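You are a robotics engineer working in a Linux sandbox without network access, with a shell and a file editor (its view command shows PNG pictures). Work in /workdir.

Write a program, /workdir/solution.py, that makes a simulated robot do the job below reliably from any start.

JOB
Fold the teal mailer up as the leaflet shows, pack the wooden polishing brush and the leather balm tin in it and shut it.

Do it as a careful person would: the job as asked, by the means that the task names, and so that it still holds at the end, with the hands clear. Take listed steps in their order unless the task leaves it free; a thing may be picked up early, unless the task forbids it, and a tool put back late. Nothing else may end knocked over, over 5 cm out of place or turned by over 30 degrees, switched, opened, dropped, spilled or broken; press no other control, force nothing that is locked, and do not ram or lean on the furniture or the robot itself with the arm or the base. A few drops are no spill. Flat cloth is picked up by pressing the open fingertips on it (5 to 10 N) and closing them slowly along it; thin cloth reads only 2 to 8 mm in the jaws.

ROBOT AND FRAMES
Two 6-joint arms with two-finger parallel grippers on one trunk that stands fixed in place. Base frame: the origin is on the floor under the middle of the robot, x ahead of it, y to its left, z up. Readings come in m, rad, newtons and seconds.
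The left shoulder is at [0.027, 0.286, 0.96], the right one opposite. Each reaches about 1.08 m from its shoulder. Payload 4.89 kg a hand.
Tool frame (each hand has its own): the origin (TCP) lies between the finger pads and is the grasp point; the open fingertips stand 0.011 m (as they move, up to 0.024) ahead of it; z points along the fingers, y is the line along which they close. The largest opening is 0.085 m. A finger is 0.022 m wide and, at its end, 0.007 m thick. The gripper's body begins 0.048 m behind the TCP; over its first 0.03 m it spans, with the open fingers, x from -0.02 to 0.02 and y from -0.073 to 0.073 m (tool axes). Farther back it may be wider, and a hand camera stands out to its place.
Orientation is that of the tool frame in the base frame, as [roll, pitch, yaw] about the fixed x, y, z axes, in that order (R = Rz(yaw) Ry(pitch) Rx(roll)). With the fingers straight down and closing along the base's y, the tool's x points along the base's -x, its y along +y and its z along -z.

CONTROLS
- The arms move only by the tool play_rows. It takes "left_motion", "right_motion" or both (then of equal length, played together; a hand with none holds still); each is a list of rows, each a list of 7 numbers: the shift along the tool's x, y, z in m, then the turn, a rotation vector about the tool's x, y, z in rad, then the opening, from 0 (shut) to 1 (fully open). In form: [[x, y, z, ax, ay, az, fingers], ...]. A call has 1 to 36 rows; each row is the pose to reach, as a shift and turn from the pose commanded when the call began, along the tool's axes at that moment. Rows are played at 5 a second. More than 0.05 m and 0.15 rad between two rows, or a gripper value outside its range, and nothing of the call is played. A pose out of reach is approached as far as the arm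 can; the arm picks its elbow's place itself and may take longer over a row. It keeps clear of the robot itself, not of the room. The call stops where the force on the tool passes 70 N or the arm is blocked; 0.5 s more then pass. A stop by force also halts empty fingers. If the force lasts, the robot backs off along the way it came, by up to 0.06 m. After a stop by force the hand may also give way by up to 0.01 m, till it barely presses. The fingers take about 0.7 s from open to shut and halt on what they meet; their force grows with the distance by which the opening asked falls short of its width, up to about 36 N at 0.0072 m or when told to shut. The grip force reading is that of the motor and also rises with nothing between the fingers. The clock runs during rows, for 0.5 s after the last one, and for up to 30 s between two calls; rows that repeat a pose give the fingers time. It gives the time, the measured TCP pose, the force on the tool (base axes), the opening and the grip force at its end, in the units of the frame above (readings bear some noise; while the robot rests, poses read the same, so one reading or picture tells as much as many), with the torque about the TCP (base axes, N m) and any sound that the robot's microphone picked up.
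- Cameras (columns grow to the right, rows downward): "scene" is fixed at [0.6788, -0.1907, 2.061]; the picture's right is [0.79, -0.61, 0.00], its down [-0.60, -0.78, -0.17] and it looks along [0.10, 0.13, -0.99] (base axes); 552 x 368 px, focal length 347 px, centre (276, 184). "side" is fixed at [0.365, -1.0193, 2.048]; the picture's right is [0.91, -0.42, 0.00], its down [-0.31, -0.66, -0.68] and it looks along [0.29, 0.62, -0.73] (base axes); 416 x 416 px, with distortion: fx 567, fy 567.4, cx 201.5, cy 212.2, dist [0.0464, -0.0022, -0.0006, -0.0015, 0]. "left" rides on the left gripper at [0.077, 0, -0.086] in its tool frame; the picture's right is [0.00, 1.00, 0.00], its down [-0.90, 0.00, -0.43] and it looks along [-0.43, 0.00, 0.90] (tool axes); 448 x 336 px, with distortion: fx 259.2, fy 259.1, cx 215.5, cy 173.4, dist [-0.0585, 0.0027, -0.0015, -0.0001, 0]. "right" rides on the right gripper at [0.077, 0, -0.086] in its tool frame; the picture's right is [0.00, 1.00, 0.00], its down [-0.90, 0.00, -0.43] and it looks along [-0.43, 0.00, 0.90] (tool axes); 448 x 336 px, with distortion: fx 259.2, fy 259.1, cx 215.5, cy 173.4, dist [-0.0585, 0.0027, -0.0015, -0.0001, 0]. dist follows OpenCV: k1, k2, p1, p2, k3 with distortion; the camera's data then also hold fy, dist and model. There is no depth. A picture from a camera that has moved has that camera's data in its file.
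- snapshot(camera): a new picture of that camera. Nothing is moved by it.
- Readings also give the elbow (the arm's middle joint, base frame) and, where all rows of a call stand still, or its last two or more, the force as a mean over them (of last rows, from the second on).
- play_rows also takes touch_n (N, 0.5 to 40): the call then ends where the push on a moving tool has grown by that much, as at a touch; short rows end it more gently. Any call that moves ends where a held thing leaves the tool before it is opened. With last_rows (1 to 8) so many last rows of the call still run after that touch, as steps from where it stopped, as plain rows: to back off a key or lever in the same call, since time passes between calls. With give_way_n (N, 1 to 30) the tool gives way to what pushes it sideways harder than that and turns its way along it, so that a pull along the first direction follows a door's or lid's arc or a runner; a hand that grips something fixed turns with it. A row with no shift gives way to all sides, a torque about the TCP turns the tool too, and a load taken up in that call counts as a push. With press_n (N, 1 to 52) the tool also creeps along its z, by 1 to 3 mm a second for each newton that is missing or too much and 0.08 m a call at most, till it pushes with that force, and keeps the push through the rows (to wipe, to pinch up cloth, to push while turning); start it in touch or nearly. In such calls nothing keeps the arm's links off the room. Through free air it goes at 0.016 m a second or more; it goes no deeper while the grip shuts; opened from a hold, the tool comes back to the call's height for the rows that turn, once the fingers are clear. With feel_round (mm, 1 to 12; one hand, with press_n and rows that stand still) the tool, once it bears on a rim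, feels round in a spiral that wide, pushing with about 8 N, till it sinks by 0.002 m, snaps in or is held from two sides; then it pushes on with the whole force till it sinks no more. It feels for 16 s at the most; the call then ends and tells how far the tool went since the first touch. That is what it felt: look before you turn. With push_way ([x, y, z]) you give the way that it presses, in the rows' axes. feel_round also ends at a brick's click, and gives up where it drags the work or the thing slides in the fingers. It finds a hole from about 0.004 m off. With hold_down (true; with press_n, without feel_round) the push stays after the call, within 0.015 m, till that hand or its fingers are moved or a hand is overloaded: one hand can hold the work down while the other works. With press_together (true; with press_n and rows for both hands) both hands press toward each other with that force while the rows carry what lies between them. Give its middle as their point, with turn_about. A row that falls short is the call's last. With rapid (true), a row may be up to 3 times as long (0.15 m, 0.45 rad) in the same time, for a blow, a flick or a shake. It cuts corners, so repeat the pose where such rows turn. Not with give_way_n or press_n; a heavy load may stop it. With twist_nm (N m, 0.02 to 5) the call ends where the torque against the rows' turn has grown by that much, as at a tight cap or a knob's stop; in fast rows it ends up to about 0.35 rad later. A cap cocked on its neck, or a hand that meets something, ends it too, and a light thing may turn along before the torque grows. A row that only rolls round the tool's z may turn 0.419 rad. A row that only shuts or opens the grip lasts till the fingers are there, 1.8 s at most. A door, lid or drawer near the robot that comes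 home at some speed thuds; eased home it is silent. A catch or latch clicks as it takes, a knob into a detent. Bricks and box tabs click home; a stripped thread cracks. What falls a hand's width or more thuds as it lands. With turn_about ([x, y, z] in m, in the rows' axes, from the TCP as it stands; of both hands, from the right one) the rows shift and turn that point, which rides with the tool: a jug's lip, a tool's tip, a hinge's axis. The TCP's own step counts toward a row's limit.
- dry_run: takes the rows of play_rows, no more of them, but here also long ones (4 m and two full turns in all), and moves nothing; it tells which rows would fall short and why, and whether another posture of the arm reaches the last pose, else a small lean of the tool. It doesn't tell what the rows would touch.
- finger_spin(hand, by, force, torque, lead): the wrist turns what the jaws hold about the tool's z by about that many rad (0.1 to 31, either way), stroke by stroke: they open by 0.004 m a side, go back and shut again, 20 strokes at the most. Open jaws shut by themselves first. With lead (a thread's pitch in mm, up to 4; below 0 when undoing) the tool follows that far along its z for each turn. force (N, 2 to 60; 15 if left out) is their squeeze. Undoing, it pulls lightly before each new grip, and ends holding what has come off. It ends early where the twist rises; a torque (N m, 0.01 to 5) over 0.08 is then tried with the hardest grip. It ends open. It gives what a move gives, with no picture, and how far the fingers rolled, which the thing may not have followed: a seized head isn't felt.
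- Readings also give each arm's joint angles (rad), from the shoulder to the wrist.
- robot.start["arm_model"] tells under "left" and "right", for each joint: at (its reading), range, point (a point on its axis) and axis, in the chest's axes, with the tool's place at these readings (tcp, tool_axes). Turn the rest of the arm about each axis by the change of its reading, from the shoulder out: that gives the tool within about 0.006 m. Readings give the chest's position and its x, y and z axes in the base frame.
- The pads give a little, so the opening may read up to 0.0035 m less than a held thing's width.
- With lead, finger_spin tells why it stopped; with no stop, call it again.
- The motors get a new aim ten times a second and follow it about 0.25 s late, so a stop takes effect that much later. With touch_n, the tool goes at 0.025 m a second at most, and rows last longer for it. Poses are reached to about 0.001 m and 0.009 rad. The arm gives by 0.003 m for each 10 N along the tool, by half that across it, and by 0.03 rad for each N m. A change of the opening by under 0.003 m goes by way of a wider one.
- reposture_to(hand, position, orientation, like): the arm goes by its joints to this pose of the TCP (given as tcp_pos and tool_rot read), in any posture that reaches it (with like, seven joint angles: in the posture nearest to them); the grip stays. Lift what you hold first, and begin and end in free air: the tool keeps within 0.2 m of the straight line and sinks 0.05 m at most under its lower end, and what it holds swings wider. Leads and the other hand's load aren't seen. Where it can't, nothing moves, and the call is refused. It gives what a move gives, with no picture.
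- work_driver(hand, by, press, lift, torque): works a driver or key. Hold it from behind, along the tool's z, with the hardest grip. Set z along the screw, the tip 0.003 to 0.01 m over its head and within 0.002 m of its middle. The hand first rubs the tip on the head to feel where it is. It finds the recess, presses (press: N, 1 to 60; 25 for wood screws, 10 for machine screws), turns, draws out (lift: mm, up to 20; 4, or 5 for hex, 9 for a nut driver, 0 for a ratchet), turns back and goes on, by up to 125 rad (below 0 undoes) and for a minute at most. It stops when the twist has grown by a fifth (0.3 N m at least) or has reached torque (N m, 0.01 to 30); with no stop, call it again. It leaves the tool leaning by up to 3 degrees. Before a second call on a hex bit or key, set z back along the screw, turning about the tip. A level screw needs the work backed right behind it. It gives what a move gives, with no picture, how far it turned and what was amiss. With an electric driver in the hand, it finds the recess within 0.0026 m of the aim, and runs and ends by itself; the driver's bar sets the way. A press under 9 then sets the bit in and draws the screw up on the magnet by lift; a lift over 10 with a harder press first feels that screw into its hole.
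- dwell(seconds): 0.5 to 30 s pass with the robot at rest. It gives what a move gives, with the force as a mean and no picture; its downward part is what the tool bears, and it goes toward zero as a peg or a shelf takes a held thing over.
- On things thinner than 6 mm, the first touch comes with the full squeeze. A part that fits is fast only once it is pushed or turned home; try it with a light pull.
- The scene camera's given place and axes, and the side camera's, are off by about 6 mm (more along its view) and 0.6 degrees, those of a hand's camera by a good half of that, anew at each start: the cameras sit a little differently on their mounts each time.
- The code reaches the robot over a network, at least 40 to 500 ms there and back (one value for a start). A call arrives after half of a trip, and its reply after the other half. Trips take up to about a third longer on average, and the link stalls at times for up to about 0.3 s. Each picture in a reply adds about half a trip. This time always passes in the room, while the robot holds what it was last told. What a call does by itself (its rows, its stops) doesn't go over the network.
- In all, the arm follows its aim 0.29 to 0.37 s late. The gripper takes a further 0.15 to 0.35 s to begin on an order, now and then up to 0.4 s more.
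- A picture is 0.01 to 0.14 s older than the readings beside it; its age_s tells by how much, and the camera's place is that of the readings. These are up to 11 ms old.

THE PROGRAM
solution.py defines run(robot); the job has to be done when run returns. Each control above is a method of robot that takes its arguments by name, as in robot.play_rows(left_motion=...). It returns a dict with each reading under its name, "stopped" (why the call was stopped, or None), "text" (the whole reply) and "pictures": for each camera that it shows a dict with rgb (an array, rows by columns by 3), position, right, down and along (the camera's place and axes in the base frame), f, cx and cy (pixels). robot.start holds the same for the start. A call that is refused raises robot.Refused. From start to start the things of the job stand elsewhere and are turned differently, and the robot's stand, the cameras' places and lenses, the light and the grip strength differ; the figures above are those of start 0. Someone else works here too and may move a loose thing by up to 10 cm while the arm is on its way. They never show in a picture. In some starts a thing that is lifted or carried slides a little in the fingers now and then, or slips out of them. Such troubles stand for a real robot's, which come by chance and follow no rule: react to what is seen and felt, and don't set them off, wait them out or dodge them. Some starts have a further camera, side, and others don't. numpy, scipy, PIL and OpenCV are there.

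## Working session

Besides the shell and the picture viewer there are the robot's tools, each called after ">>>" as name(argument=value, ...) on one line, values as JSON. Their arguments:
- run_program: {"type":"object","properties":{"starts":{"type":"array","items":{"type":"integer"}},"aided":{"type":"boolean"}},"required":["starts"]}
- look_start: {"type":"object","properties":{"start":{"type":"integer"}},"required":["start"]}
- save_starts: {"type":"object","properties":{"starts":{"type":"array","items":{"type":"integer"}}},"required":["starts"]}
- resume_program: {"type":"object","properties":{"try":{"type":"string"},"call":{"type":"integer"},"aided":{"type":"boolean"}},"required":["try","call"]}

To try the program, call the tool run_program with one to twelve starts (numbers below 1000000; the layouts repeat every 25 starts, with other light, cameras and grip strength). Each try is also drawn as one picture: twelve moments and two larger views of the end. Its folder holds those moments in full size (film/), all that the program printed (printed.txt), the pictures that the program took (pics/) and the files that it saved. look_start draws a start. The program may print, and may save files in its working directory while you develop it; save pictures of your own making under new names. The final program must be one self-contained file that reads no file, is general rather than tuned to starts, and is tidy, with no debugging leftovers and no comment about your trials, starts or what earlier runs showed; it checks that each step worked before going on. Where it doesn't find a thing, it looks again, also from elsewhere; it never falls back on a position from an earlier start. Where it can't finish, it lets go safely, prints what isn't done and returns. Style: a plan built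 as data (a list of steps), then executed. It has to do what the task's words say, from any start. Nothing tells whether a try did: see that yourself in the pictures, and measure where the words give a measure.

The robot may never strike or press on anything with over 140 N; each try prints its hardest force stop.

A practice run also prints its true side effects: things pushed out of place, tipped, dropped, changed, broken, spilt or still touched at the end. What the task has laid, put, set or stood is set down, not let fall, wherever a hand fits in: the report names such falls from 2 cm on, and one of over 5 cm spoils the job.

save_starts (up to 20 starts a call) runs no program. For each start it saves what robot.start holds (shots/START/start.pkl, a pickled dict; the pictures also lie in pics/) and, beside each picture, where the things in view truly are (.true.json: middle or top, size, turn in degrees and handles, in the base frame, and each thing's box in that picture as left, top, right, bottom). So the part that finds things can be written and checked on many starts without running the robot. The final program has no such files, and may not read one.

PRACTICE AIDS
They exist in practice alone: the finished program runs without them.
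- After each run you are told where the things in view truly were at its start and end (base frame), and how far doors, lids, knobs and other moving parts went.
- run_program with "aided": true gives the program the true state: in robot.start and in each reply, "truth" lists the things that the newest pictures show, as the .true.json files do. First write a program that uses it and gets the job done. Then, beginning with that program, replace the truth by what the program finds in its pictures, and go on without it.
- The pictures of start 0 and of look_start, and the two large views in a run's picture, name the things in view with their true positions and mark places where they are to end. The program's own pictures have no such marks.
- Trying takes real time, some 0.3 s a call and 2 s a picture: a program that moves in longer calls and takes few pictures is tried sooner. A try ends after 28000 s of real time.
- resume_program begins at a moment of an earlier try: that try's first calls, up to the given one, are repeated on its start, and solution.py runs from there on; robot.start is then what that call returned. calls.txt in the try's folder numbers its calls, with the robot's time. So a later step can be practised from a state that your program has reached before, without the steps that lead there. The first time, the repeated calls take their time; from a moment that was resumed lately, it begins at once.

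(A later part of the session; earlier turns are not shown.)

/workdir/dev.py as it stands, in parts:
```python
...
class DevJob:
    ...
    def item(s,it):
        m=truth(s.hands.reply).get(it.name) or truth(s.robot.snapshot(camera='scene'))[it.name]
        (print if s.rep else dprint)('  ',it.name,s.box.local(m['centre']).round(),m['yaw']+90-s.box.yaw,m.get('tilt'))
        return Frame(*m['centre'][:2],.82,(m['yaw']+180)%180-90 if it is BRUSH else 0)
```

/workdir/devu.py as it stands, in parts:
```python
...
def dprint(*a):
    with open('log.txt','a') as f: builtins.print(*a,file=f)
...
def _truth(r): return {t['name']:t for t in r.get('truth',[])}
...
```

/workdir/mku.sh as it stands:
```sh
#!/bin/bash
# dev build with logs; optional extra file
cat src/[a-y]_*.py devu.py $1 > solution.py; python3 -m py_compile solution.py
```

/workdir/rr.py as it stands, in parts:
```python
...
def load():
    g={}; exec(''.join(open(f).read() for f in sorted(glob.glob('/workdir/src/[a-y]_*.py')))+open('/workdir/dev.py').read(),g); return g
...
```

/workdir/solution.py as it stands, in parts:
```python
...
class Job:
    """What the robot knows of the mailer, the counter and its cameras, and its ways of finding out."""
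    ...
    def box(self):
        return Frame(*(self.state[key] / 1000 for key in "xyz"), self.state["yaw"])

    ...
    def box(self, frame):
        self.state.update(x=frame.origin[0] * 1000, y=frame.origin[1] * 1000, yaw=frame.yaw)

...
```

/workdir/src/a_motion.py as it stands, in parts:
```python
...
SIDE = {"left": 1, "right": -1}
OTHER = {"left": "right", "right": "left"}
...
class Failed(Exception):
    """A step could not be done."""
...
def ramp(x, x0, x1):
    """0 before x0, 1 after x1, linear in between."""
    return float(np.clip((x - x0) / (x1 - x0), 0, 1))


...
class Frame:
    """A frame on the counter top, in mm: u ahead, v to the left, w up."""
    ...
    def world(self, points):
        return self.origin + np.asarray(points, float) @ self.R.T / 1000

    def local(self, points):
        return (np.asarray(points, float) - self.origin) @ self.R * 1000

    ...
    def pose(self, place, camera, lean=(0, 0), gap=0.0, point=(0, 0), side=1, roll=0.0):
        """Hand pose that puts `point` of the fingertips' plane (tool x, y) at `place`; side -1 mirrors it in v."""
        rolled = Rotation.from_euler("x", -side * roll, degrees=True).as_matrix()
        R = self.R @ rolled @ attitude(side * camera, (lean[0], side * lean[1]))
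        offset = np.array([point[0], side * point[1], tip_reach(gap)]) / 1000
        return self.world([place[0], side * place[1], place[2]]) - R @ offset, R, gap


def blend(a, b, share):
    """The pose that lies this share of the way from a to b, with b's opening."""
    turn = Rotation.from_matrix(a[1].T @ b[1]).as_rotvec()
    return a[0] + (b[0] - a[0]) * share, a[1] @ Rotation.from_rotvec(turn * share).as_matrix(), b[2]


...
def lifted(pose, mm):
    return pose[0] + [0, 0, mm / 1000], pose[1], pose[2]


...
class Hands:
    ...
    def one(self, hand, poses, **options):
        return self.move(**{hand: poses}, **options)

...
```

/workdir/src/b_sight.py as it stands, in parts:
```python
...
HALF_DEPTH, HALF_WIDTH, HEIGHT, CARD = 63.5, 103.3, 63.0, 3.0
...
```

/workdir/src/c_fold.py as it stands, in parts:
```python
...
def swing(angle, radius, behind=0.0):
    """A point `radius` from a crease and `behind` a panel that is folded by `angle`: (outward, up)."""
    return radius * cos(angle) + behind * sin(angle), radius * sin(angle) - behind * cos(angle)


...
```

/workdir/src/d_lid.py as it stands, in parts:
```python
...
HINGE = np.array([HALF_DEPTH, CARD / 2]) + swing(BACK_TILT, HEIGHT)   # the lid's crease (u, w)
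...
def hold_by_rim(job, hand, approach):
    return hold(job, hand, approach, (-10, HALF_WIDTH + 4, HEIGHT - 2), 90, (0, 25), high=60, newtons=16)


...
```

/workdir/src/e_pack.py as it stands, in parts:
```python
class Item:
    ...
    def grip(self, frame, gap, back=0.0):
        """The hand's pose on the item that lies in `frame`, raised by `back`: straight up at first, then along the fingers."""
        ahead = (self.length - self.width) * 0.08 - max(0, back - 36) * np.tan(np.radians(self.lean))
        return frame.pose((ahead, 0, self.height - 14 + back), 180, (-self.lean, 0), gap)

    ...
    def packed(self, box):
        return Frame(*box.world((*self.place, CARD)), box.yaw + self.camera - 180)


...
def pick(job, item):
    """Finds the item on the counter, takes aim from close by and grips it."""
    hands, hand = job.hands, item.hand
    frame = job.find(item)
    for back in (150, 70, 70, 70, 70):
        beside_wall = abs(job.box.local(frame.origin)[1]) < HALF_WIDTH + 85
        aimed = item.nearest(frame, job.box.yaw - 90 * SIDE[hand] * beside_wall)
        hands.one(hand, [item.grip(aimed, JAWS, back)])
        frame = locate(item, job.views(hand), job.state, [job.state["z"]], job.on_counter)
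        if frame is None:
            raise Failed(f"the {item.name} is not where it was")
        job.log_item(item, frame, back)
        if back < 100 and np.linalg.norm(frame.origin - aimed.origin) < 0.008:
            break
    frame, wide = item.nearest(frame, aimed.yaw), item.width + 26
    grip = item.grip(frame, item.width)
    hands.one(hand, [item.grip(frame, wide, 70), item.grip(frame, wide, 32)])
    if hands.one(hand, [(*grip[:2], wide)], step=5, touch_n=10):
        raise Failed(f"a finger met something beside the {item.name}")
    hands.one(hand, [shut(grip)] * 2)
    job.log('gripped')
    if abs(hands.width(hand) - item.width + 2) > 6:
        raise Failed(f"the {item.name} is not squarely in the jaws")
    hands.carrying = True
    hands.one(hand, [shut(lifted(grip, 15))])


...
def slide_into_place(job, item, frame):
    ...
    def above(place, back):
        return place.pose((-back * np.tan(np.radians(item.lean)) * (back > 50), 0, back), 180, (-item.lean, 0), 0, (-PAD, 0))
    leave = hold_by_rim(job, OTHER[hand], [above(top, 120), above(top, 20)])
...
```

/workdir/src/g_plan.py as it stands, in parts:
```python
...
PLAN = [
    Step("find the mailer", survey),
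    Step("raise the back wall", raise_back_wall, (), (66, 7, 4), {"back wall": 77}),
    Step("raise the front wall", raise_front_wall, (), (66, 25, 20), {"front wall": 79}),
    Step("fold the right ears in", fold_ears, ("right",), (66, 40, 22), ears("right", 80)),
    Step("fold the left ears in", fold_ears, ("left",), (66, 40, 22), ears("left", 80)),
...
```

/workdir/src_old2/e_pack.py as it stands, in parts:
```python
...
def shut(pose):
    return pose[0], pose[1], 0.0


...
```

```bash
cd /workdir; sed -i 's/job.box.yaw - 90 \* SIDE\[hand\] \* beside_wall/job.box.yaw - 75 * SIDE[hand] * beside_wall/; s/180, (-item.lean, 0), 0, (-PAD, 0))/180, (-item.lean, 0), 0, (PAD, 0))/' src/e_pack.py
cat > inj.py <<'E'

_put,_shut,_done=put,shut_lid,set()
def _item(job,item):
    t=_truth(job.hands.reply).get(item.name)
    return t and (job.box.local(t['centre']).round().tolist(), {k:v for k,v in t.items() if k in('yaw','tilt','size')})
def put(job,item):
    if item.name in _done: return _put(job,item)
    _done.add(item.name)
    rng=np.random.default_rng(int(job.robot.start['left_tcp_pos'][0]*1e4)+len(item.name)); s=rng.uniform(0,1)
    hands, hand, goal = job.hands, item.hand, item.packed(job.box)
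    def carried(u, v, w): return shut(item.grip(Frame(*job.box.world((u, SIDE[hand] * v, w)), goal.yaw), item.width))
    way=[carried(0, 215, 15), carried(-30, 190, HEIGHT + 20)]
    if s<0.75: way+=[carried(-30,170-110*s/0.75,HEIGHT+20)]
    else: way+=[carried(-30,60,HEIGHT+20),blend(carried(-30,60,HEIGHT+20),shut(item.grip(goal,item.width,HEIGHT+15)),(s-.75)/.25)]
    hands.one(hand,way,step=35)
    hands.carrying=False
    p,R,_=hands.aim[hand]
    hands.one(hand,[(p,R,item.width+6)]*3)
    hands.one(hand,[(p-R[:,2]*.11,R,item.width)]); hands.trail=[]
    dprint('INJECT drop',item.name,round(s,2),job.box.local(p).round())
    raise Failed('injected')
def bad_lid(job,hand):
    if 'lid' in _done: return _shut(job,hand)
    _done.add('lid')
    def at(lid,behind=1.5):
        u,w=HINGE+swing(180-lid,80,behind)
        return job.box.pose((u,-10,w),90,(25*ramp(lid,20,90),0),0,side=SIDE[hand])
    leave=hold_by_rim(job,OTHER[hand],[lifted(at(95,25),150),at(95,25)])
    job.hands.one(hand,[at(a,6*ramp(a,0,90)) for a in range(90,4,-8)])
    job.log('INJECT lid')
    job.hands.one(hand,[at(a) for a in range(10,70,10)]+[lifted(at(60),100)])
    job.hands.one(OTHER[hand],leave)
PLAN[-1]=PLAN[-1]._replace(action=bad_lid)
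_packed=Job.packed
def _pk(job,item):
    f=_packed(job,item); dprint('   packed',item.name,f and (job.box.local(f.origin).round().tolist(),round(f.yaw-job.box.yaw)),'TRUE',_item(job,item)); return f
Job.packed=_pk
E
./mku.sh inj.py; python3 - <<'E'
import pickle,numpy as np
for s in range(25):
    try: d=pickle.load(open(f'/workdir/shots/{s}/start.pkl','rb'))
    except Exception as e: continue
    print(s,[round(np.random.default_rng(int(d['left_tcp_pos'][0]*1e4)+len(n)).uniform(0,1),2) for n in ("wooden polishing brush","leather balm tin")],end='; ')
E
```

```text
0 [0.51, 0.25]; 1 [0.17, 0.19]; 2 [0.08, 0.03]; 3 [0.63, 0.25]; 4 [0.9, 0.76]; 5 [0.04, 0.44]; 6 [0.67, 0.85]; 7 [0.29, 0.63]; 8 [0.87, 0.86]; 9 [0.56, 0.55]; 10 [0.61, 0.94]; 11 [0.25, 0.08]; 12 [0.36, 0.94]; 13 [0.29, 0.36]; 14 [0.4, 0.9]; 15 [0.75, 0.27]; 16 [0.38, 0.44]; 17 [0.96, 0.72]; 18 [0.84, 0.36]; 19 [0.29, 0.32]; 20 [0.33, 0.74]; 21 [0.43, 0.89]; 22 [0.04, 0.69]; 23 [0.26, 0.44]; 24 [0.17, 0.94]; 
```

>>> run_program(starts=[0,1,5,7,9,12,19,21,22], aided=true)

```text
start 0: the program ran to its end; ended at 528 s after 202 calls; force stops 0; side effects: none; picture: runs/034_start0/film.png
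truly, at the start (base frame, m): teal mailer middle [0.723, -0.018, 0.821], turned -75.0 degrees; wooden polishing brush middle [0.771, -0.364, 0.834], turned -119.0 degrees; teal mailer inside top [0.726, -0.017, 0.823], turned -75.0 degrees; leather balm tin middle [0.752, 0.274, 0.832], turned -93.0 degrees; teal mailer left front ear middle [0.599, 0.083, 0.821], turned to -0.0 degrees (shut 90.0, open 0.0); teal mailer left inner wall middle [0.671, 0.179, 0.821], turned to 0.0 degrees (shut 90.0, open 0.0); teal mailer left wall top middle [0.68, 0.146, 0.821], turned to 0.0 degrees (shut 90.0, open 0.0); teal mailer left outer wall middle [0.688, 0.113, 0.821], turned to 0.0 degrees (shut 90.0, open 0.0); teal mailer front wall middle [0.63, -0.042, 0.821], turned to 0.0 degrees (shut 90.0, open 0.0); teal mailer left back ear middle [0.781, 0.13, 0.821], turned to 0.0 degrees (shut 90.0, open 0.0); teal mailer back wall middle [0.815, 0.006, 0.821], turned to -0.0 degrees (shut 90.0, open 0.0); yellow polishing cloth middle [0.741, -0.625, 0.842]; teal mailer left lid wing middle [0.878, 0.142, 0.821], turned to 0.0 degrees (shut 90.0, open 0.0)
truly, at the end (base frame, m): teal mailer middle [0.674, -0.047, 0.821], turned -89.0 degrees; wooden polishing brush middle [0.627, -0.097, 0.866], turned 1.0 degrees; teal mailer inside top [0.678, -0.047, 0.823], turned -89.0 degrees; leather balm tin middle [0.752, 0.274, 0.832], turned -93.0 degrees; teal mailer tuck flap middle [0.735, -0.046, 1.03], turned to 43.5 degrees (shut 90.0, open 0.0); teal mailer left lid wing middle [0.723, 0.041, 0.95], turned to 101.4 degrees (shut 90.0, open 0.0); teal mailer right lid wing middle [0.726, -0.134, 0.95], turned to 101.7 degrees (shut 90.0, open 0.0); teal mailer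 left wall top middle [0.672, 0.053, 0.884], turned to 90.9 degrees (shut 90.0, open 0.0); teal mailer right wall top middle [0.675, -0.147, 0.884], turned to 92.7 degrees (shut 90.0, open 0.0); teal mailer left front ear middle [0.634, 0.052, 0.854], turned to 89.5 degrees (shut 90.0, open 0.0); teal mailer right front ear middle [0.637, -0.148, 0.854], turned to 89.5 degrees (shut 90.0, open 0.0); teal mailer lid middle [0.747, -0.046, 0.947], turned to -1.1 degrees (shut 90.0, open 0.0); teal mailer left outer wall middle [0.672, 0.056, 0.853], turned to 89.5 degrees (shut 90.0, open 0.0); teal mailer left inner wall middle [0.672, 0.049, 0.853], turned to 88.4 degrees (shut 90.0, open 0.0); teal mailer right outer wall middle [0.675, -0.151, 0.853], turned to 89.5 degrees (shut 90.0, open 0.0); teal mailer right inner wall middle [0.675, -0.144, 0.853], turned to 86.7 degrees (shut 90.0, open 0.0)
truly, parts that move: teal mailer left front ear turns from 90 (shut) to 0 (open) degrees: -0 at the start, -2.3 to 153.1 on the way, 89.5 at the end; teal mailer left inner wall turns from 90 (shut) to 0 (open) degrees: 0 at the start, 0 to 104.9 on the way, 88.4 at the end; teal mailer left wall top turns from 90 (shut) to 0 (open) degrees: 0 at the start, -0.1 to 98.1 on the way, 90.9 at the end; teal mailer left outer wall turns from 90 (shut) to 0 (open) degrees: 0 at the start, 0 to 95.5 on the way, 89.5 at the end; teal mailer front wall turns from 90 (shut) to 0 (open) degrees: 0 at the start, -4.5 to 135.5 on the way, 85.7 at the end; teal mailer left back ear turns from 90 (shut) to 0 (open) degrees: 0 at the start, -8.2 to 151.3 on the way, 89.5 at the end; teal mailer back wall turns from 90 (shut) to 0 (open) degrees: -0 at the start, -0.8 to 138.8 on the way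, 86 at the end; teal mailer left lid wing turns from 90 (shut) to 0 (open) degrees: 0 at the start, 0 to 171.9 on the way, 101.4 at the end
Trying to pack the polishing brush: injected; the wooden polishing brush does not lie well in the mailer.
Trying to pack the polishing brush: the wooden polishing brush does not lie well in the mailer.
Trying to pack the polishing brush: the wooden polishing brush does not lie well in the mailer.
Trying to pack the polishing brush: the wooden polishing brush does not lie well in the mailer.
Not done: pack the polishing brush, pack the balm tin, shut the lid.

start 1: the program ran to its end; ended at 578 s after 263 calls; force stops 0; side effects: care balm on the floor; care balm was dropped, not set down; picture: runs/034_start1/film.png
truly, at the start (base frame, m): teal mailer middle [0.76, -0.09, 0.821], turned -103.0 degrees; wooden polishing brush middle [0.844, -0.354, 0.834], turned -106.0 degrees; teal mailer inside top [0.764, -0.091, 0.823], turned -103.0 degrees; leather balm tin middle [0.8, 0.32, 0.832], turned -95.0 degrees; teal mailer right inner wall middle [0.712, -0.289, 0.821], turned to 0.0 degrees (shut 90.0, open 0.0); teal mailer left front ear middle [0.698, 0.057, 0.821], turned to -0.0 degrees (shut 90.0, open 0.0); teal mailer right wall top middle [0.72, -0.255, 0.821], turned to 0.0 degrees (shut 90.0, open 0.0); teal mailer right outer wall middle [0.728, -0.222, 0.821], turned to 0.0 degrees (shut 90.0, open 0.0); teal mailer right front ear middle [0.638, -0.193, 0.821], turned to -0.0 degrees (shut 90.0, open 0.0); yellow polishing cloth middle [0.741, -0.625, 0.842]; teal mailer right back ear middle [0.821, -0.237, 0.821], turned to 0.0 degrees (shut 90.0, open 0.0); teal mailer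 front wall middle [0.667, -0.068, 0.821], turned to 0.0 degrees (shut 90.0, open 0.0); teal mailer left inner wall middle [0.807, 0.108, 0.821], turned to 0.0 degrees (shut 90.0, open 0.0); teal mailer left wall top middle [0.799, 0.075, 0.821], turned to 0.0 degrees (shut 90.0, open 0.0); teal mailer left outer wall middle [0.791, 0.041, 0.821], turned to 0.0 degrees (shut 90.0, open 0.0); teal mailer right lid wing middle [0.918, -0.247, 0.821], turned to 0.0 degrees (shut 90.0, open 0.0)
truly, at the end (base frame, m): teal mailer middle [0.691, 0.006, 0.821], turned -91.0 degrees; wooden polishing brush middle [0.701, -0.003, 0.837], turned -57.0 degrees; teal mailer inside top [0.695, 0.006, 0.823], turned -91.0 degrees; leather balm tin middle [0.485, 0.822, 0.012], turned 78.0 degrees; teal mailer tuck flap middle [0.756, 0.005, 1.031], turned to 43.3 degrees (shut 90.0, open 0.0); teal mailer right lid wing middle [0.742, -0.09, 0.95], turned to 82.1 degrees (shut 90.0, open 0.0); teal mailer left lid wing middle [0.746, 0.093, 0.95], turned to 101.3 degrees (shut 90.0, open 0.0); teal mailer right wall top middle [0.69, -0.094, 0.884], turned to 91.1 degrees (shut 90.0, open 0.0); teal mailer left wall top middle [0.693, 0.107, 0.884], turned to 91.4 degrees (shut 90.0, open 0.0); teal mailer right front ear middle [0.653, -0.093, 0.853], turned to 89.5 degrees (shut 90.0, open 0.0); teal mailer left front ear middle [0.656, 0.107, 0.853], turned to 89.5 degrees (shut 90.0, open 0.0); teal mailer lid middle [0.767, 0.005, 0.946], turned to -0.3 degrees (shut 90.0, open 0.0); teal mailer right outer wall middle [0.69, -0.097, 0.853], turned to 89.5 degrees (shut 90.0, open 0.0); teal mailer right inner wall middle [0.69, -0.09, 0.853], turned to 88.3 degrees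 (shut 90.0, open 0.0); teal mailer left outer wall middle [0.693, 0.11, 0.853], turned to 89.5 degrees (shut 90.0, open 0.0); teal mailer left inner wall middle [0.693, 0.103, 0.853], turned to 88.0 degrees (shut 90.0, open 0.0)
truly, parts that move: teal mailer right inner wall turns from 90 (shut) to 0 (open) degrees: 0 at the start, 0 to 109.4 on the way, 88.3 at the end; teal mailer left front ear turns from 90 (shut) to 0 (open) degrees: -0 at the start, -6.1 to 154.8 on the way, 89.5 at the end; teal mailer right wall top turns from 90 (shut) to 0 (open) degrees: 0 at the start, 0 to 98.5 on the way, 91.1 at the end; teal mailer right outer wall turns from 90 (shut) to 0 (open) degrees: 0 at the start, 0 to 90.4 on the way, 89.5 at the end; teal mailer right front ear turns from 90 (shut) to 0 (open) degrees: -0 at the start, -6.1 to 154.6 on the way, 89.5 at the end; teal mailer right back ear turns from 90 (shut) to 0 (open) degrees: 0 at the start, -0.7 to 149.2 on the way, 89.5 at the end; teal mailer front wall turns from 90 (shut) to 0 (open) degrees: 0 at the start, -5 to 137.8 on the way, 86.8 at the end; teal mailer left inner wall turns from 90 (shut) to 0 (open) degrees: 0 at the start, -0.1 to 109.2 on the way, 88 at the end
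Trying to pack the polishing brush: injected; the wooden polishing brush does not lie well in the mailer.
Trying to pack the polishing brush: the wooden polishing brush does not lie well in the mailer.
Trying to pack the balm tin: injected; the leather balm tin does not lie well in the mailer.
Trying to pack the balm tin: the leather balm tin is nowhere to be seen; the leather balm tin does not lie well in the mailer.
Trying to pack the balm tin: the leather balm tin is nowhere to be seen; the leather balm tin does not lie well in the mailer.
Trying to pack the balm tin: the leather balm tin is nowhere to be seen; the leather balm tin does not lie well in the mailer.
Not done: pack the balm tin, shut the lid.

start 5: the program ran to its end; ended at 502 s after 259 calls; force stops 0; side effects: none; picture: runs/034_start5/film.png
truly, at the start (base frame, m): teal mailer middle [0.735, 0.01, 0.821], turned -54.0 degrees; wooden polishing brush middle [0.822, -0.365, 0.834], turned -117.0 degrees; teal mailer inside top [0.738, 0.012, 0.823], turned -54.0 degrees; leather balm tin middle [0.796, 0.32, 0.832], turned -118.0 degrees; teal mailer left inner wall middle [0.616, 0.176, 0.821], turned to 0.0 degrees (shut 90.0, open 0.0); teal mailer left wall top middle [0.636, 0.148, 0.821], turned to 0.0 degrees (shut 90.0, open 0.0); teal mailer left front ear middle [0.584, 0.059, 0.821], turned to -0.0 degrees (shut 90.0, open 0.0); teal mailer left outer wall middle [0.657, 0.119, 0.821], turned to 0.0 degrees (shut 90.0, open 0.0); teal mailer left back ear middle [0.737, 0.169, 0.821], turned to 0.0 degrees (shut 90.0, open 0.0); teal mailer front wall middle [0.658, -0.046, 0.821], turned to 0.0 degrees (shut 90.0, open 0.0); yellow polishing cloth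 middle [0.741, -0.625, 0.842]; teal mailer left lid wing middle [0.823, 0.214, 0.821], turned to 0.0 degrees (shut 90.0, open 0.0); teal mailer back wall middle [0.813, 0.065, 0.821], turned to -0.0 degrees (shut 90.0, open 0.0); blue polishing cloth middle [0.739, -0.803, 0.844]
truly, at the end (base frame, m): teal mailer middle [0.696, -0.028, 0.821], turned -91.0 degrees; wooden polishing brush middle [0.695, -0.002, 0.837], turned -46.0 degrees; teal mailer inside top [0.7, -0.029, 0.823], turned -91.0 degrees; leather balm tin middle [0.717, -0.071, 0.835], turned 164.0 degrees; teal mailer right wall top middle [0.694, -0.129, 0.886], turned to 72.3 degrees (shut 90.0, open 0.0); teal mailer left wall top middle [0.699, 0.072, 0.886], turned to 72.2 degrees (shut 90.0, open 0.0); teal mailer right front ear middle [0.655, -0.128, 0.855], turned to 89.9 degrees (shut 90.0, open 0.0); teal mailer left front ear middle [0.66, 0.072, 0.855], turned to 89.9 degrees (shut 90.0, open 0.0); teal mailer right lid wing middle [0.698, -0.116, 0.859], turned to 100.8 degrees (shut 90.0, open 0.0); teal mailer right inner wall middle [0.694, -0.125, 0.856], turned to 106.8 degrees (shut 90.0, open 0.0); teal mailer right outer wall middle [0.694, -0.132, 0.853], turned to 89.8 degrees (shut 90.0, open 0.0); teal mailer left lid wing middle [0.702, 0.059, 0.859], turned to 100.7 degrees (shut 90.0, open 0.0); teal mailer left inner wall middle [0.698, 0.068, 0.856], turned to 106.9 degrees (shut 90.0, open 0.0); teal mailer left outer wall middle [0.699, 0.075, 0.853], turned to 89.8 degrees (shut 90.0, open 0.0); teal mailer lid middle [0.701, -0.029, 0.882], turned to 94.8 degrees (shut 90.0, open 0.0); teal mailer front wall middle [0.629, -0.027, 0.853], turned to 83.4 degrees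 (shut 90.0, open 0.0)
truly, parts that move: teal mailer left inner wall turns from 90 (shut) to 0 (open) degrees: 0 at the start, -0.1 to 110.6 on the way, 106.9 at the end; teal mailer left wall top turns from 90 (shut) to 0 (open) degrees: 0 at the start, -0.1 to 94.8 on the way, 72.2 at the end; teal mailer left front ear turns from 90 (shut) to 0 (open) degrees: -0 at the start, -2.2 to 154.9 on the way, 89.9 at the end; teal mailer left outer wall turns from 90 (shut) to 0 (open) degrees: 0 at the start, 0 to 95.6 on the way, 89.8 at the end; teal mailer left back ear turns from 90 (shut) to 0 (open) degrees: 0 at the start, -7.5 to 148.3 on the way, 89.6 at the end; teal mailer front wall turns from 90 (shut) to 0 (open) degrees: 0 at the start, -4.5 to 135.5 on the way, 83.4 at the end; teal mailer left lid wing turns from 90 (shut) to 0 (open) degrees: 0 at the start, 0 to 172 on the way, 100.7 at the end; teal mailer back wall turns from 90 (shut) to 0 (open) degrees: -0 at the start, -1 to 138.5 on the way, 87.3 at the end
Trying to pack the polishing brush: injected; the wooden polishing brush does not lie well in the mailer.
Trying to pack the balm tin: injected; the leather balm tin does not lie well in the mailer.
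Trying to shut the lid: the back wall stands at 84 degrees; the lid stands at 14 degrees; the tuck flap stands at 55 degrees.
The mailer is folded, packed and shut.

start 7: the program ran to its end; ended at 516 s after 262 calls; force stops 0; side effects: care balm was dropped, not set down; leather balm tin was let fall 8 cm into its place; picture: runs/034_start7/film.png
truly, at the start (base frame, m): teal mailer middle [0.747, -0.087, 0.821], turned -89.0 degrees; wooden polishing brush middle [0.773, -0.383, 0.834], turned -62.0 degrees; teal mailer inside top [0.751, -0.087, 0.823], turned -89.0 degrees; leather balm tin middle [0.792, 0.314, 0.832], turned -100.0 degrees; teal mailer left front ear middle [0.65, 0.04, 0.821], turned to -0.0 degrees (shut 90.0, open 0.0); teal mailer right front ear middle [0.656, -0.217, 0.821], turned to -0.0 degrees (shut 90.0, open 0.0); teal mailer left inner wall middle [0.743, 0.117, 0.821], turned to 0.0 degrees (shut 90.0, open 0.0); teal mailer left wall top middle [0.744, 0.083, 0.821], turned to 0.0 degrees (shut 90.0, open 0.0); teal mailer right inner wall middle [0.751, -0.291, 0.821], turned to 0.0 degrees (shut 90.0, open 0.0); teal mailer left outer wall middle [0.745, 0.048, 0.821], turned to 0.0 degrees (shut 90.0, open 0.0); teal mailer right wall top middle [0.751, -0.257, 0.821], turned to 0.0 degrees (shut 90.0, open 0.0); teal mailer right outer wall middle [0.75, -0.222, 0.821], turned to 0.0 degrees (shut 90.0, open 0.0); teal mailer front wall middle [0.652, -0.089, 0.821], turned to 0.0 degrees (shut 90.0, open 0.0)
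truly, at the end (base frame, m): teal mailer middle [0.677, -0.047, 0.821], turned -90.0 degrees; wooden polishing brush middle [0.68, -0.031, 0.839], turned 141.0 degrees; teal mailer inside top [0.681, -0.047, 0.823], turned -90.0 degrees; leather balm tin middle [0.651, 0.002, 0.835], turned 153.0 degrees; teal mailer tuck flap middle [0.74, -0.047, 1.031], turned to 43.5 degrees (shut 90.0, open 0.0); teal mailer left lid wing middle [0.728, 0.04, 0.95], turned to 101.1 degrees (shut 90.0, open 0.0); teal mailer right lid wing middle [0.729, -0.135, 0.95], turned to 101.3 degrees (shut 90.0, open 0.0); teal mailer left wall top middle [0.676, 0.053, 0.884], turned to 91.3 degrees (shut 90.0, open 0.0); teal mailer right wall top middle [0.678, -0.148, 0.884], turned to 92.5 degrees (shut 90.0, open 0.0); teal mailer left front ear middle [0.639, 0.052, 0.854], turned to 89.5 degrees (shut 90.0, open 0.0); teal mailer right front ear middle [0.64, -0.148, 0.854], turned to 89.5 degrees (shut 90.0, open 0.0); teal mailer lid middle [0.752, -0.047, 0.947], turned to -1.2 degrees (shut 90.0, open 0.0); teal mailer left outer wall middle [0.676, 0.056, 0.853], turned to 89.5 degrees (shut 90.0, open 0.0); teal mailer right outer wall middle [0.678, -0.151, 0.853], turned to 89.5 degrees (shut 90.0, open 0.0); teal mailer left inner wall middle [0.677, 0.049, 0.853], turned to 88.0 degrees (shut 90.0, open 0.0); teal mailer right inner wall middle [0.678, -0.144, 0.853], turned to 86.9 degrees (shut 90.0, open 0.0)
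truly, parts that move: teal mailer left front ear turns from 90 (shut) to 0 (open) degrees: -0 at the start, -2.1 to 156.6 on the way, 89.5 at the end; teal mailer right front ear turns from 90 (shut) to 0 (open) degrees: -0 at the start, -2.1 to 153.8 on the way, 89.5 at the end; teal mailer left inner wall turns from 90 (shut) to 0 (open) degrees: 0 at the start, 0 to 109.5 on the way, 88 at the end; teal mailer left wall top turns from 90 (shut) to 0 (open) degrees: 0 at the start, 0 to 98.3 on the way, 91.3 at the end; teal mailer right inner wall turns from 90 (shut) to 0 (open) degrees: 0 at the start, -0.1 to 109.4 on the way, 86.9 at the end; teal mailer left outer wall turns from 90 (shut) to 0 (open) degrees: 0 at the start, 0 to 95.9 on the way, 89.5 at the end; teal mailer right wall top turns from 90 (shut) to 0 (open) degrees: 0 at the start, -0.1 to 97.9 on the way, 92.5 at the end; teal mailer right outer wall turns from 90 (shut) to 0 (open) degrees: 0 at the start, 0 to 90.4 on the way, 89.5 at the end
Trying to pack the polishing brush: injected; the wooden polishing brush does not lie well in the mailer.
Trying to pack the polishing brush: a finger met something beside the wooden polishing brush; the wooden polishing brush does not lie well in the mailer.
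Trying to pack the balm tin: the leather balm tin is not squarely in the jaws; the leather balm tin does not lie well in the mailer.
Trying to pack the balm tin: injected; the leather balm tin does not lie well in the mailer.
Trying to pack the balm tin: the leather balm tin is nowhere to be seen; the leather balm tin does not lie well in the mailer.
Trying to pack the balm tin: the leather balm tin is nowhere to be seen; the leather balm tin does not lie well in the mailer.
Not done: pack the balm tin, shut the lid.

start 9: the program ran to its end; ended at 452 s after 204 calls; force stops 0; side effects: wooden polishing brush was let fall 3 cm into its place; picture: runs/034_start9/film.png
truly, at the start (base frame, m): teal mailer middle [0.73, -0.089, 0.821], turned -89.0 degrees; wooden polishing brush middle [0.785, -0.373, 0.834], turned -78.0 degrees; teal mailer inside top [0.734, -0.089, 0.823], turned -89.0 degrees; leather balm tin middle [0.757, 0.315, 0.832], turned -65.0 degrees; teal mailer right front ear middle [0.638, -0.22, 0.821], turned to -0.0 degrees (shut 90.0, open 0.0); teal mailer front wall middle [0.635, -0.091, 0.821], turned to 0.0 degrees (shut 90.0, open 0.0); teal mailer left inner wall middle [0.726, 0.115, 0.821], turned to 0.0 degrees (shut 90.0, open 0.0); teal mailer left front ear middle [0.633, 0.037, 0.821], turned to -0.0 degrees (shut 90.0, open 0.0); teal mailer left wall top middle [0.726, 0.081, 0.821], turned to 0.0 degrees (shut 90.0, open 0.0); teal mailer right wall top middle [0.733, -0.259, 0.821], turned to 0.0 degrees (shut 90.0, open 0.0); teal mailer right outer wall middle [0.733, -0.224, 0.821], turned to 0.0 degrees (shut 90.0, open 0.0); teal mailer right inner wall middle [0.734, -0.293, 0.821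], turned to 0.0 degrees (shut 90.0, open 0.0); teal mailer left outer wall middle [0.727, 0.046, 0.821], turned to 0.0 degrees (shut 90.0, open 0.0); teal mailer left back ear middle [0.821, 0.041, 0.821], turned to 0.0 degrees (shut 90.0, open 0.0); teal mailer right back ear middle [0.827, -0.216, 0.821], turned to 0.0 degrees (shut 90.0, open 0.0); teal mailer back wall middle [0.825, -0.087, 0.821], turned to -0.0 degrees (shut 90.0, open 0.0)
truly, at the end (base frame, m): teal mailer middle [0.674, -0.045, 0.821], turned -90.0 degrees; wooden polishing brush middle [0.64, -0.114, 0.873], turned -12.0 degrees; teal mailer inside top [0.678, -0.045, 0.823], turned -90.0 degrees; leather balm tin middle [0.757, 0.315, 0.832], turned -65.0 degrees; teal mailer tuck flap middle [0.74, -0.045, 1.03], turned to 44.9 degrees (shut 90.0, open 0.0); teal mailer left lid wing middle [0.727, 0.043, 0.95], turned to 101.3 degrees (shut 90.0, open 0.0); teal mailer right lid wing middle [0.729, -0.132, 0.95], turned to 101.3 degrees (shut 90.0, open 0.0); teal mailer left wall top middle [0.674, 0.055, 0.884], turned to 92.0 degrees (shut 90.0, open 0.0); teal mailer right wall top middle [0.675, -0.145, 0.884], turned to 92.2 degrees (shut 90.0, open 0.0); teal mailer left front ear middle [0.636, 0.055, 0.854], turned to 89.5 degrees (shut 90.0, open 0.0); teal mailer right front ear middle [0.638, -0.146, 0.854], turned to 89.5 degrees (shut 90.0, open 0.0); teal mailer lid middle [0.751, -0.045, 0.946], turned to -1.1 degrees (shut 90.0, open 0.0); teal mailer left outer wall middle [0.674, 0.058, 0.853], turned to 89.5 degrees (shut 90.0, open 0.0); teal mailer left inner wall middle [0.674, 0.051, 0.853], turned to 87.3 degrees (shut 90.0, open 0.0); teal mailer right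 outer wall middle [0.675, -0.149, 0.853], turned to 89.5 degrees (shut 90.0, open 0.0); teal mailer right inner wall middle [0.675, -0.142, 0.853], turned to 87.2 degrees (shut 90.0, open 0.0)
truly, parts that move: teal mailer right front ear turns from 90 (shut) to 0 (open) degrees: -0 at the start, -3 to 154.4 on the way, 89.5 at the end; teal mailer front wall turns from 90 (shut) to 0 (open) degrees: 0 at the start, -4.8 to 136 on the way, 86.2 at the end; teal mailer left inner wall turns from 90 (shut) to 0 (open) degrees: 0 at the start, -0.1 to 109.9 on the way, 87.3 at the end; teal mailer left front ear turns from 90 (shut) to 0 (open) degrees: -0 at the start, -3 to 155.7 on the way, 89.5 at the end; teal mailer left wall top turns from 90 (shut) to 0 (open) degrees: 0 at the start, -0.1 to 98.5 on the way, 92 at the end; teal mailer right wall top turns from 90 (shut) to 0 (open) degrees: 0 at the start, 0 to 98.1 on the way, 92.2 at the end; teal mailer right outer wall turns from 90 (shut) to 0 (open) degrees: 0 at the start, 0 to 90.4 on the way, 89.5 at the end; teal mailer right inner wall turns from 90 (shut) to 0 (open) degrees: 0 at the start, 0 to 109.7 on the way, 87.2 at the end
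Trying to pack the polishing brush: injected; the wooden polishing brush does not lie well in the mailer.
Trying to pack the polishing brush: the wooden polishing brush does not lie well in the mailer.
Trying to pack the polishing brush: the wooden polishing brush does not lie well in the mailer.
Trying to pack the polishing brush: the wooden polishing brush does not lie well in the mailer.
Not done: pack the polishing brush, pack the balm tin, shut the lid.

start 12: the program ran to its end; ended at 401 s after 194 calls; force stops 0; side effects: none; picture: runs/034_start12/film.png
truly, at the start (base frame, m): teal mailer middle [0.763, -0.035, 0.821], turned -58.0 degrees; wooden polishing brush middle [0.749, -0.339, 0.834], turned -98.0 degrees; teal mailer inside top [0.766, -0.033, 0.823], turned -58.0 degrees; leather balm tin middle [0.803, 0.273, 0.832], turned -79.0 degrees; teal mailer left inner wall middle [0.655, 0.139, 0.821], turned to 0.0 degrees (shut 90.0, open 0.0); teal mailer left wall top middle [0.673, 0.11, 0.821], turned to 0.0 degrees (shut 90.0, open 0.0); teal mailer left outer wall middle [0.692, 0.08, 0.821], turned to 0.0 degrees (shut 90.0, open 0.0); teal mailer left back ear middle [0.775, 0.124, 0.821], turned to 0.0 degrees (shut 90.0, open 0.0); teal mailer left front ear middle [0.615, 0.025, 0.821], turned to -0.0 degrees (shut 90.0, open 0.0); teal mailer front wall middle [0.682, -0.085, 0.821], turned to 0.0 degrees (shut 90.0, open 0.0); teal mailer left lid wing middle [0.864, 0.164, 0.821], turned to 0.0 degrees (shut 90.0, open 0.0); teal mailer right front ear middle [0.75, -0.194, 0.821], turned to -0.0 degrees (shut 90.0, open 0.0); teal mailer back wall middle [0.844, 0.015, 0.821], turned to -0.0 degrees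 (shut 90.0, open 0.0); teal mailer lid middle [0.924, 0.065, 0.821], turned to 0.0 degrees (shut 90.0, open 0.0); teal mailer right outer wall middle [0.834, -0.15, 0.821], turned to 0.0 degrees (shut 90.0, open 0.0); teal mailer right wall top middle [0.852, -0.179, 0.821], turned to 0.0 degrees (shut 90.0, open 0.0)
truly, at the end (base frame, m): teal mailer middle [0.673, -0.043, 0.821], turned -89.0 degrees; wooden polishing brush middle [0.684, -0.231, 0.834], turned 101.0 degrees; teal mailer inside top [0.677, -0.043, 0.823], turned -89.0 degrees; leather balm tin middle [0.803, 0.273, 0.832], turned -79.0 degrees; teal mailer tuck flap middle [0.737, -0.043, 1.03], turned to 44.5 degrees (shut 90.0, open 0.0); teal mailer left lid wing middle [0.725, 0.045, 0.95], turned to 101.2 degrees (shut 90.0, open 0.0); teal mailer right lid wing middle [0.727, -0.13, 0.95], turned to 101.3 degrees (shut 90.0, open 0.0); teal mailer right wall top middle [0.674, -0.144, 0.884], turned to 91.7 degrees (shut 90.0, open 0.0); teal mailer left wall top middle [0.672, 0.057, 0.884], turned to 91.5 degrees (shut 90.0, open 0.0); teal mailer right front ear middle [0.637, -0.144, 0.853], turned to 89.5 degrees (shut 90.0, open 0.0); teal mailer left front ear middle [0.635, 0.056, 0.853], turned to 89.5 degrees (shut 90.0, open 0.0); teal mailer lid middle [0.748, -0.042, 0.946], turned to -1.3 degrees (shut 90.0, open 0.0); teal mailer right outer wall middle [0.674, -0.147, 0.853], turned to 89.5 degrees (shut 90.0, open 0.0); teal mailer left outer wall middle [0.672, 0.06, 0.853], turned to 89.5 degrees (shut 90.0, open 0.0); teal mailer right inner wall middle [0.674, -0.14, 0.853], turned to 87.7 degrees (shut 90.0, open 0.0); teal mailer left inner wall middle [0.672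, 0.053, 0.853], turned to 87.9 degrees (shut 90.0, open 0.0)
truly, parts that move: teal mailer left inner wall turns from 90 (shut) to 0 (open) degrees: 0 at the start, 0 to 106.6 on the way, 87.9 at the end; teal mailer left wall top turns from 90 (shut) to 0 (open) degrees: 0 at the start, 0 to 98.4 on the way, 91.5 at the end; teal mailer left outer wall turns from 90 (shut) to 0 (open) degrees: 0 at the start, 0 to 95.6 on the way, 89.5 at the end; teal mailer left back ear turns from 90 (shut) to 0 (open) degrees: 0 at the start, -11.2 to 152.5 on the way, 89.5 at the end; teal mailer left front ear turns from 90 (shut) to 0 (open) degrees: -0 at the start, -3 to 153.6 on the way, 89.5 at the end; teal mailer front wall turns from 90 (shut) to 0 (open) degrees: 0 at the start, -4.7 to 136 on the way, 87.3 at the end; teal mailer left lid wing turns from 90 (shut) to 0 (open) degrees: 0 at the start, 0 to 172 on the way, 101.2 at the end; teal mailer right front ear turns from 90 (shut) to 0 (open) degrees: -0 at the start, -3 to 154.7 on the way, 89.5 at the end
Trying to pack the polishing brush: injected; the wooden polishing brush does not lie well in the mailer.
Trying to pack the polishing brush: the wooden polishing brush is not where it was; the wooden polishing brush does not lie well in the mailer.
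Trying to pack the polishing brush: the wooden polishing brush is not where it was; the wooden polishing brush does not lie well in the mailer.
Trying to pack the polishing brush: the wooden polishing brush is not where it was; the wooden polishing brush does not lie well in the mailer.
Not done: pack the polishing brush, pack the balm tin, shut the lid.

start 19: the program ran to its end; ended at 428 s after 218 calls; force stops 0; side effects: care brush was dropped, not set down; wooden polishing brush was let fall 7 cm into its place; picture: runs/034_start19/film.png
truly, at the start (base frame, m): teal mailer middle [0.736, -0.041, 0.821], turned -124.0 degrees; wooden polishing brush middle [0.818, -0.357, 0.834], turned -95.0 degrees; teal mailer inside top [0.739, -0.043, 0.823], turned -124.0 degrees; leather balm tin middle [0.754, 0.262, 0.832], turned -65.0 degrees; teal mailer right inner wall middle [0.622, -0.21, 0.821], turned to 0.0 degrees (shut 90.0, open 0.0); teal mailer right wall top middle [0.641, -0.182, 0.821], turned to 0.0 degrees (shut 90.0, open 0.0); teal mailer right front ear middle [0.586, -0.095, 0.821], turned to -0.0 degrees (shut 90.0, open 0.0); teal mailer left front ear middle [0.729, 0.118, 0.821], turned to -0.0 degrees (shut 90.0, open 0.0); teal mailer right outer wall middle [0.661, -0.153, 0.821], turned to 0.0 degrees (shut 90.0, open 0.0); teal mailer front wall middle [0.657, 0.012, 0.821], turned to 0.0 degrees (shut 90.0, open 0.0); teal mailer right back ear middle [0.742, -0.2, 0.821], turned to 0.0 degrees (shut 90.0, open 0.0); teal mailer left outer wall middle [0.811, 0.071, 0.821], turned to 0.0 degrees (shut 90.0, open 0.0); teal mailer left wall top middle [0.831, 0.1, 0.821], turned to 0.0 degrees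 (shut 90.0, open 0.0); teal mailer left inner wall middle [0.85, 0.128, 0.821], turned to 0.0 degrees (shut 90.0, open 0.0)
truly, at the end (base frame, m): teal mailer middle [0.678, -0.045, 0.821], turned -89.0 degrees; wooden polishing brush middle [0.716, -0.197, 0.836], turned -79.0 degrees; teal mailer inside top [0.682, -0.045, 0.823], turned -89.0 degrees; leather balm tin middle [0.754, 0.262, 0.832], turned -65.0 degrees; teal mailer tuck flap middle [0.74, -0.044, 1.03], turned to 44.2 degrees (shut 90.0, open 0.0); teal mailer left lid wing middle [0.727, 0.043, 0.95], turned to 101.1 degrees (shut 90.0, open 0.0); teal mailer right lid wing middle [0.73, -0.131, 0.95], turned to 101.2 degrees (shut 90.0, open 0.0); teal mailer left wall top middle [0.676, 0.055, 0.884], turned to 91.1 degrees (shut 90.0, open 0.0); teal mailer right wall top middle [0.679, -0.145, 0.884], turned to 92.2 degrees (shut 90.0, open 0.0); teal mailer left front ear middle [0.638, 0.054, 0.854], turned to 89.5 degrees (shut 90.0, open 0.0); teal mailer right front ear middle [0.642, -0.146, 0.854], turned to 89.5 degrees (shut 90.0, open 0.0); teal mailer lid middle [0.752, -0.044, 0.947], turned to -1.1 degrees (shut 90.0, open 0.0); teal mailer left outer wall middle [0.676, 0.059, 0.853], turned to 89.5 degrees (shut 90.0, open 0.0); teal mailer left inner wall middle [0.676, 0.051, 0.853], turned to 88.3 degrees (shut 90.0, open 0.0); teal mailer right outer wall middle [0.679, -0.148, 0.853], turned to 89.5 degrees (shut 90.0, open 0.0); teal mailer right inner wall middle [0.679, -0.141, 0.853], turned to 87.2 degrees (shut 90.0, open 0.0)
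truly, parts that move: teal mailer right inner wall turns from 90 (shut) to 0 (open) degrees: 0 at the start, -0.1 to 109.9 on the way, 87.2 at the end; teal mailer right wall top turns from 90 (shut) to 0 (open) degrees: 0 at the start, 0 to 97.7 on the way, 92.2 at the end; teal mailer right front ear turns from 90 (shut) to 0 (open) degrees: -0 at the start, -1.9 to 154.5 on the way, 89.5 at the end; teal mailer left front ear turns from 90 (shut) to 0 (open) degrees: -0 at the start, -1.9 to 154.8 on the way, 89.5 at the end; teal mailer right outer wall turns from 90 (shut) to 0 (open) degrees: 0 at the start, 0 to 90.4 on the way, 89.5 at the end; teal mailer front wall turns from 90 (shut) to 0 (open) degrees: 0 at the start, -4.8 to 135.3 on the way, 85.8 at the end; teal mailer right back ear turns from 90 (shut) to 0 (open) degrees: 0 at the start, -0.6 to 151.8 on the way, 89.5 at the end; teal mailer left outer wall turns from 90 (shut) to 0 (open) degrees: 0 at the start, 0 to 95.6 on the way, 89.5 at the end
Trying to pack the polishing brush: injected; the wooden polishing brush does not lie well in the mailer.
Trying to pack the polishing brush: a finger met something beside the wooden polishing brush; the wooden polishing brush does not lie well in the mailer.
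Trying to pack the polishing brush: a finger met something beside the wooden polishing brush; the wooden polishing brush does not lie well in the mailer.
Trying to pack the polishing brush: a finger met something beside the wooden polishing brush; the wooden polishing brush does not lie well in the mailer.
Not done: pack the polishing brush, pack the balm tin, shut the lid.

start 21: the program ran to its end; ended at 408 s after 200 calls; force stops 0; side effects: none; picture: runs/034_start21/film.png
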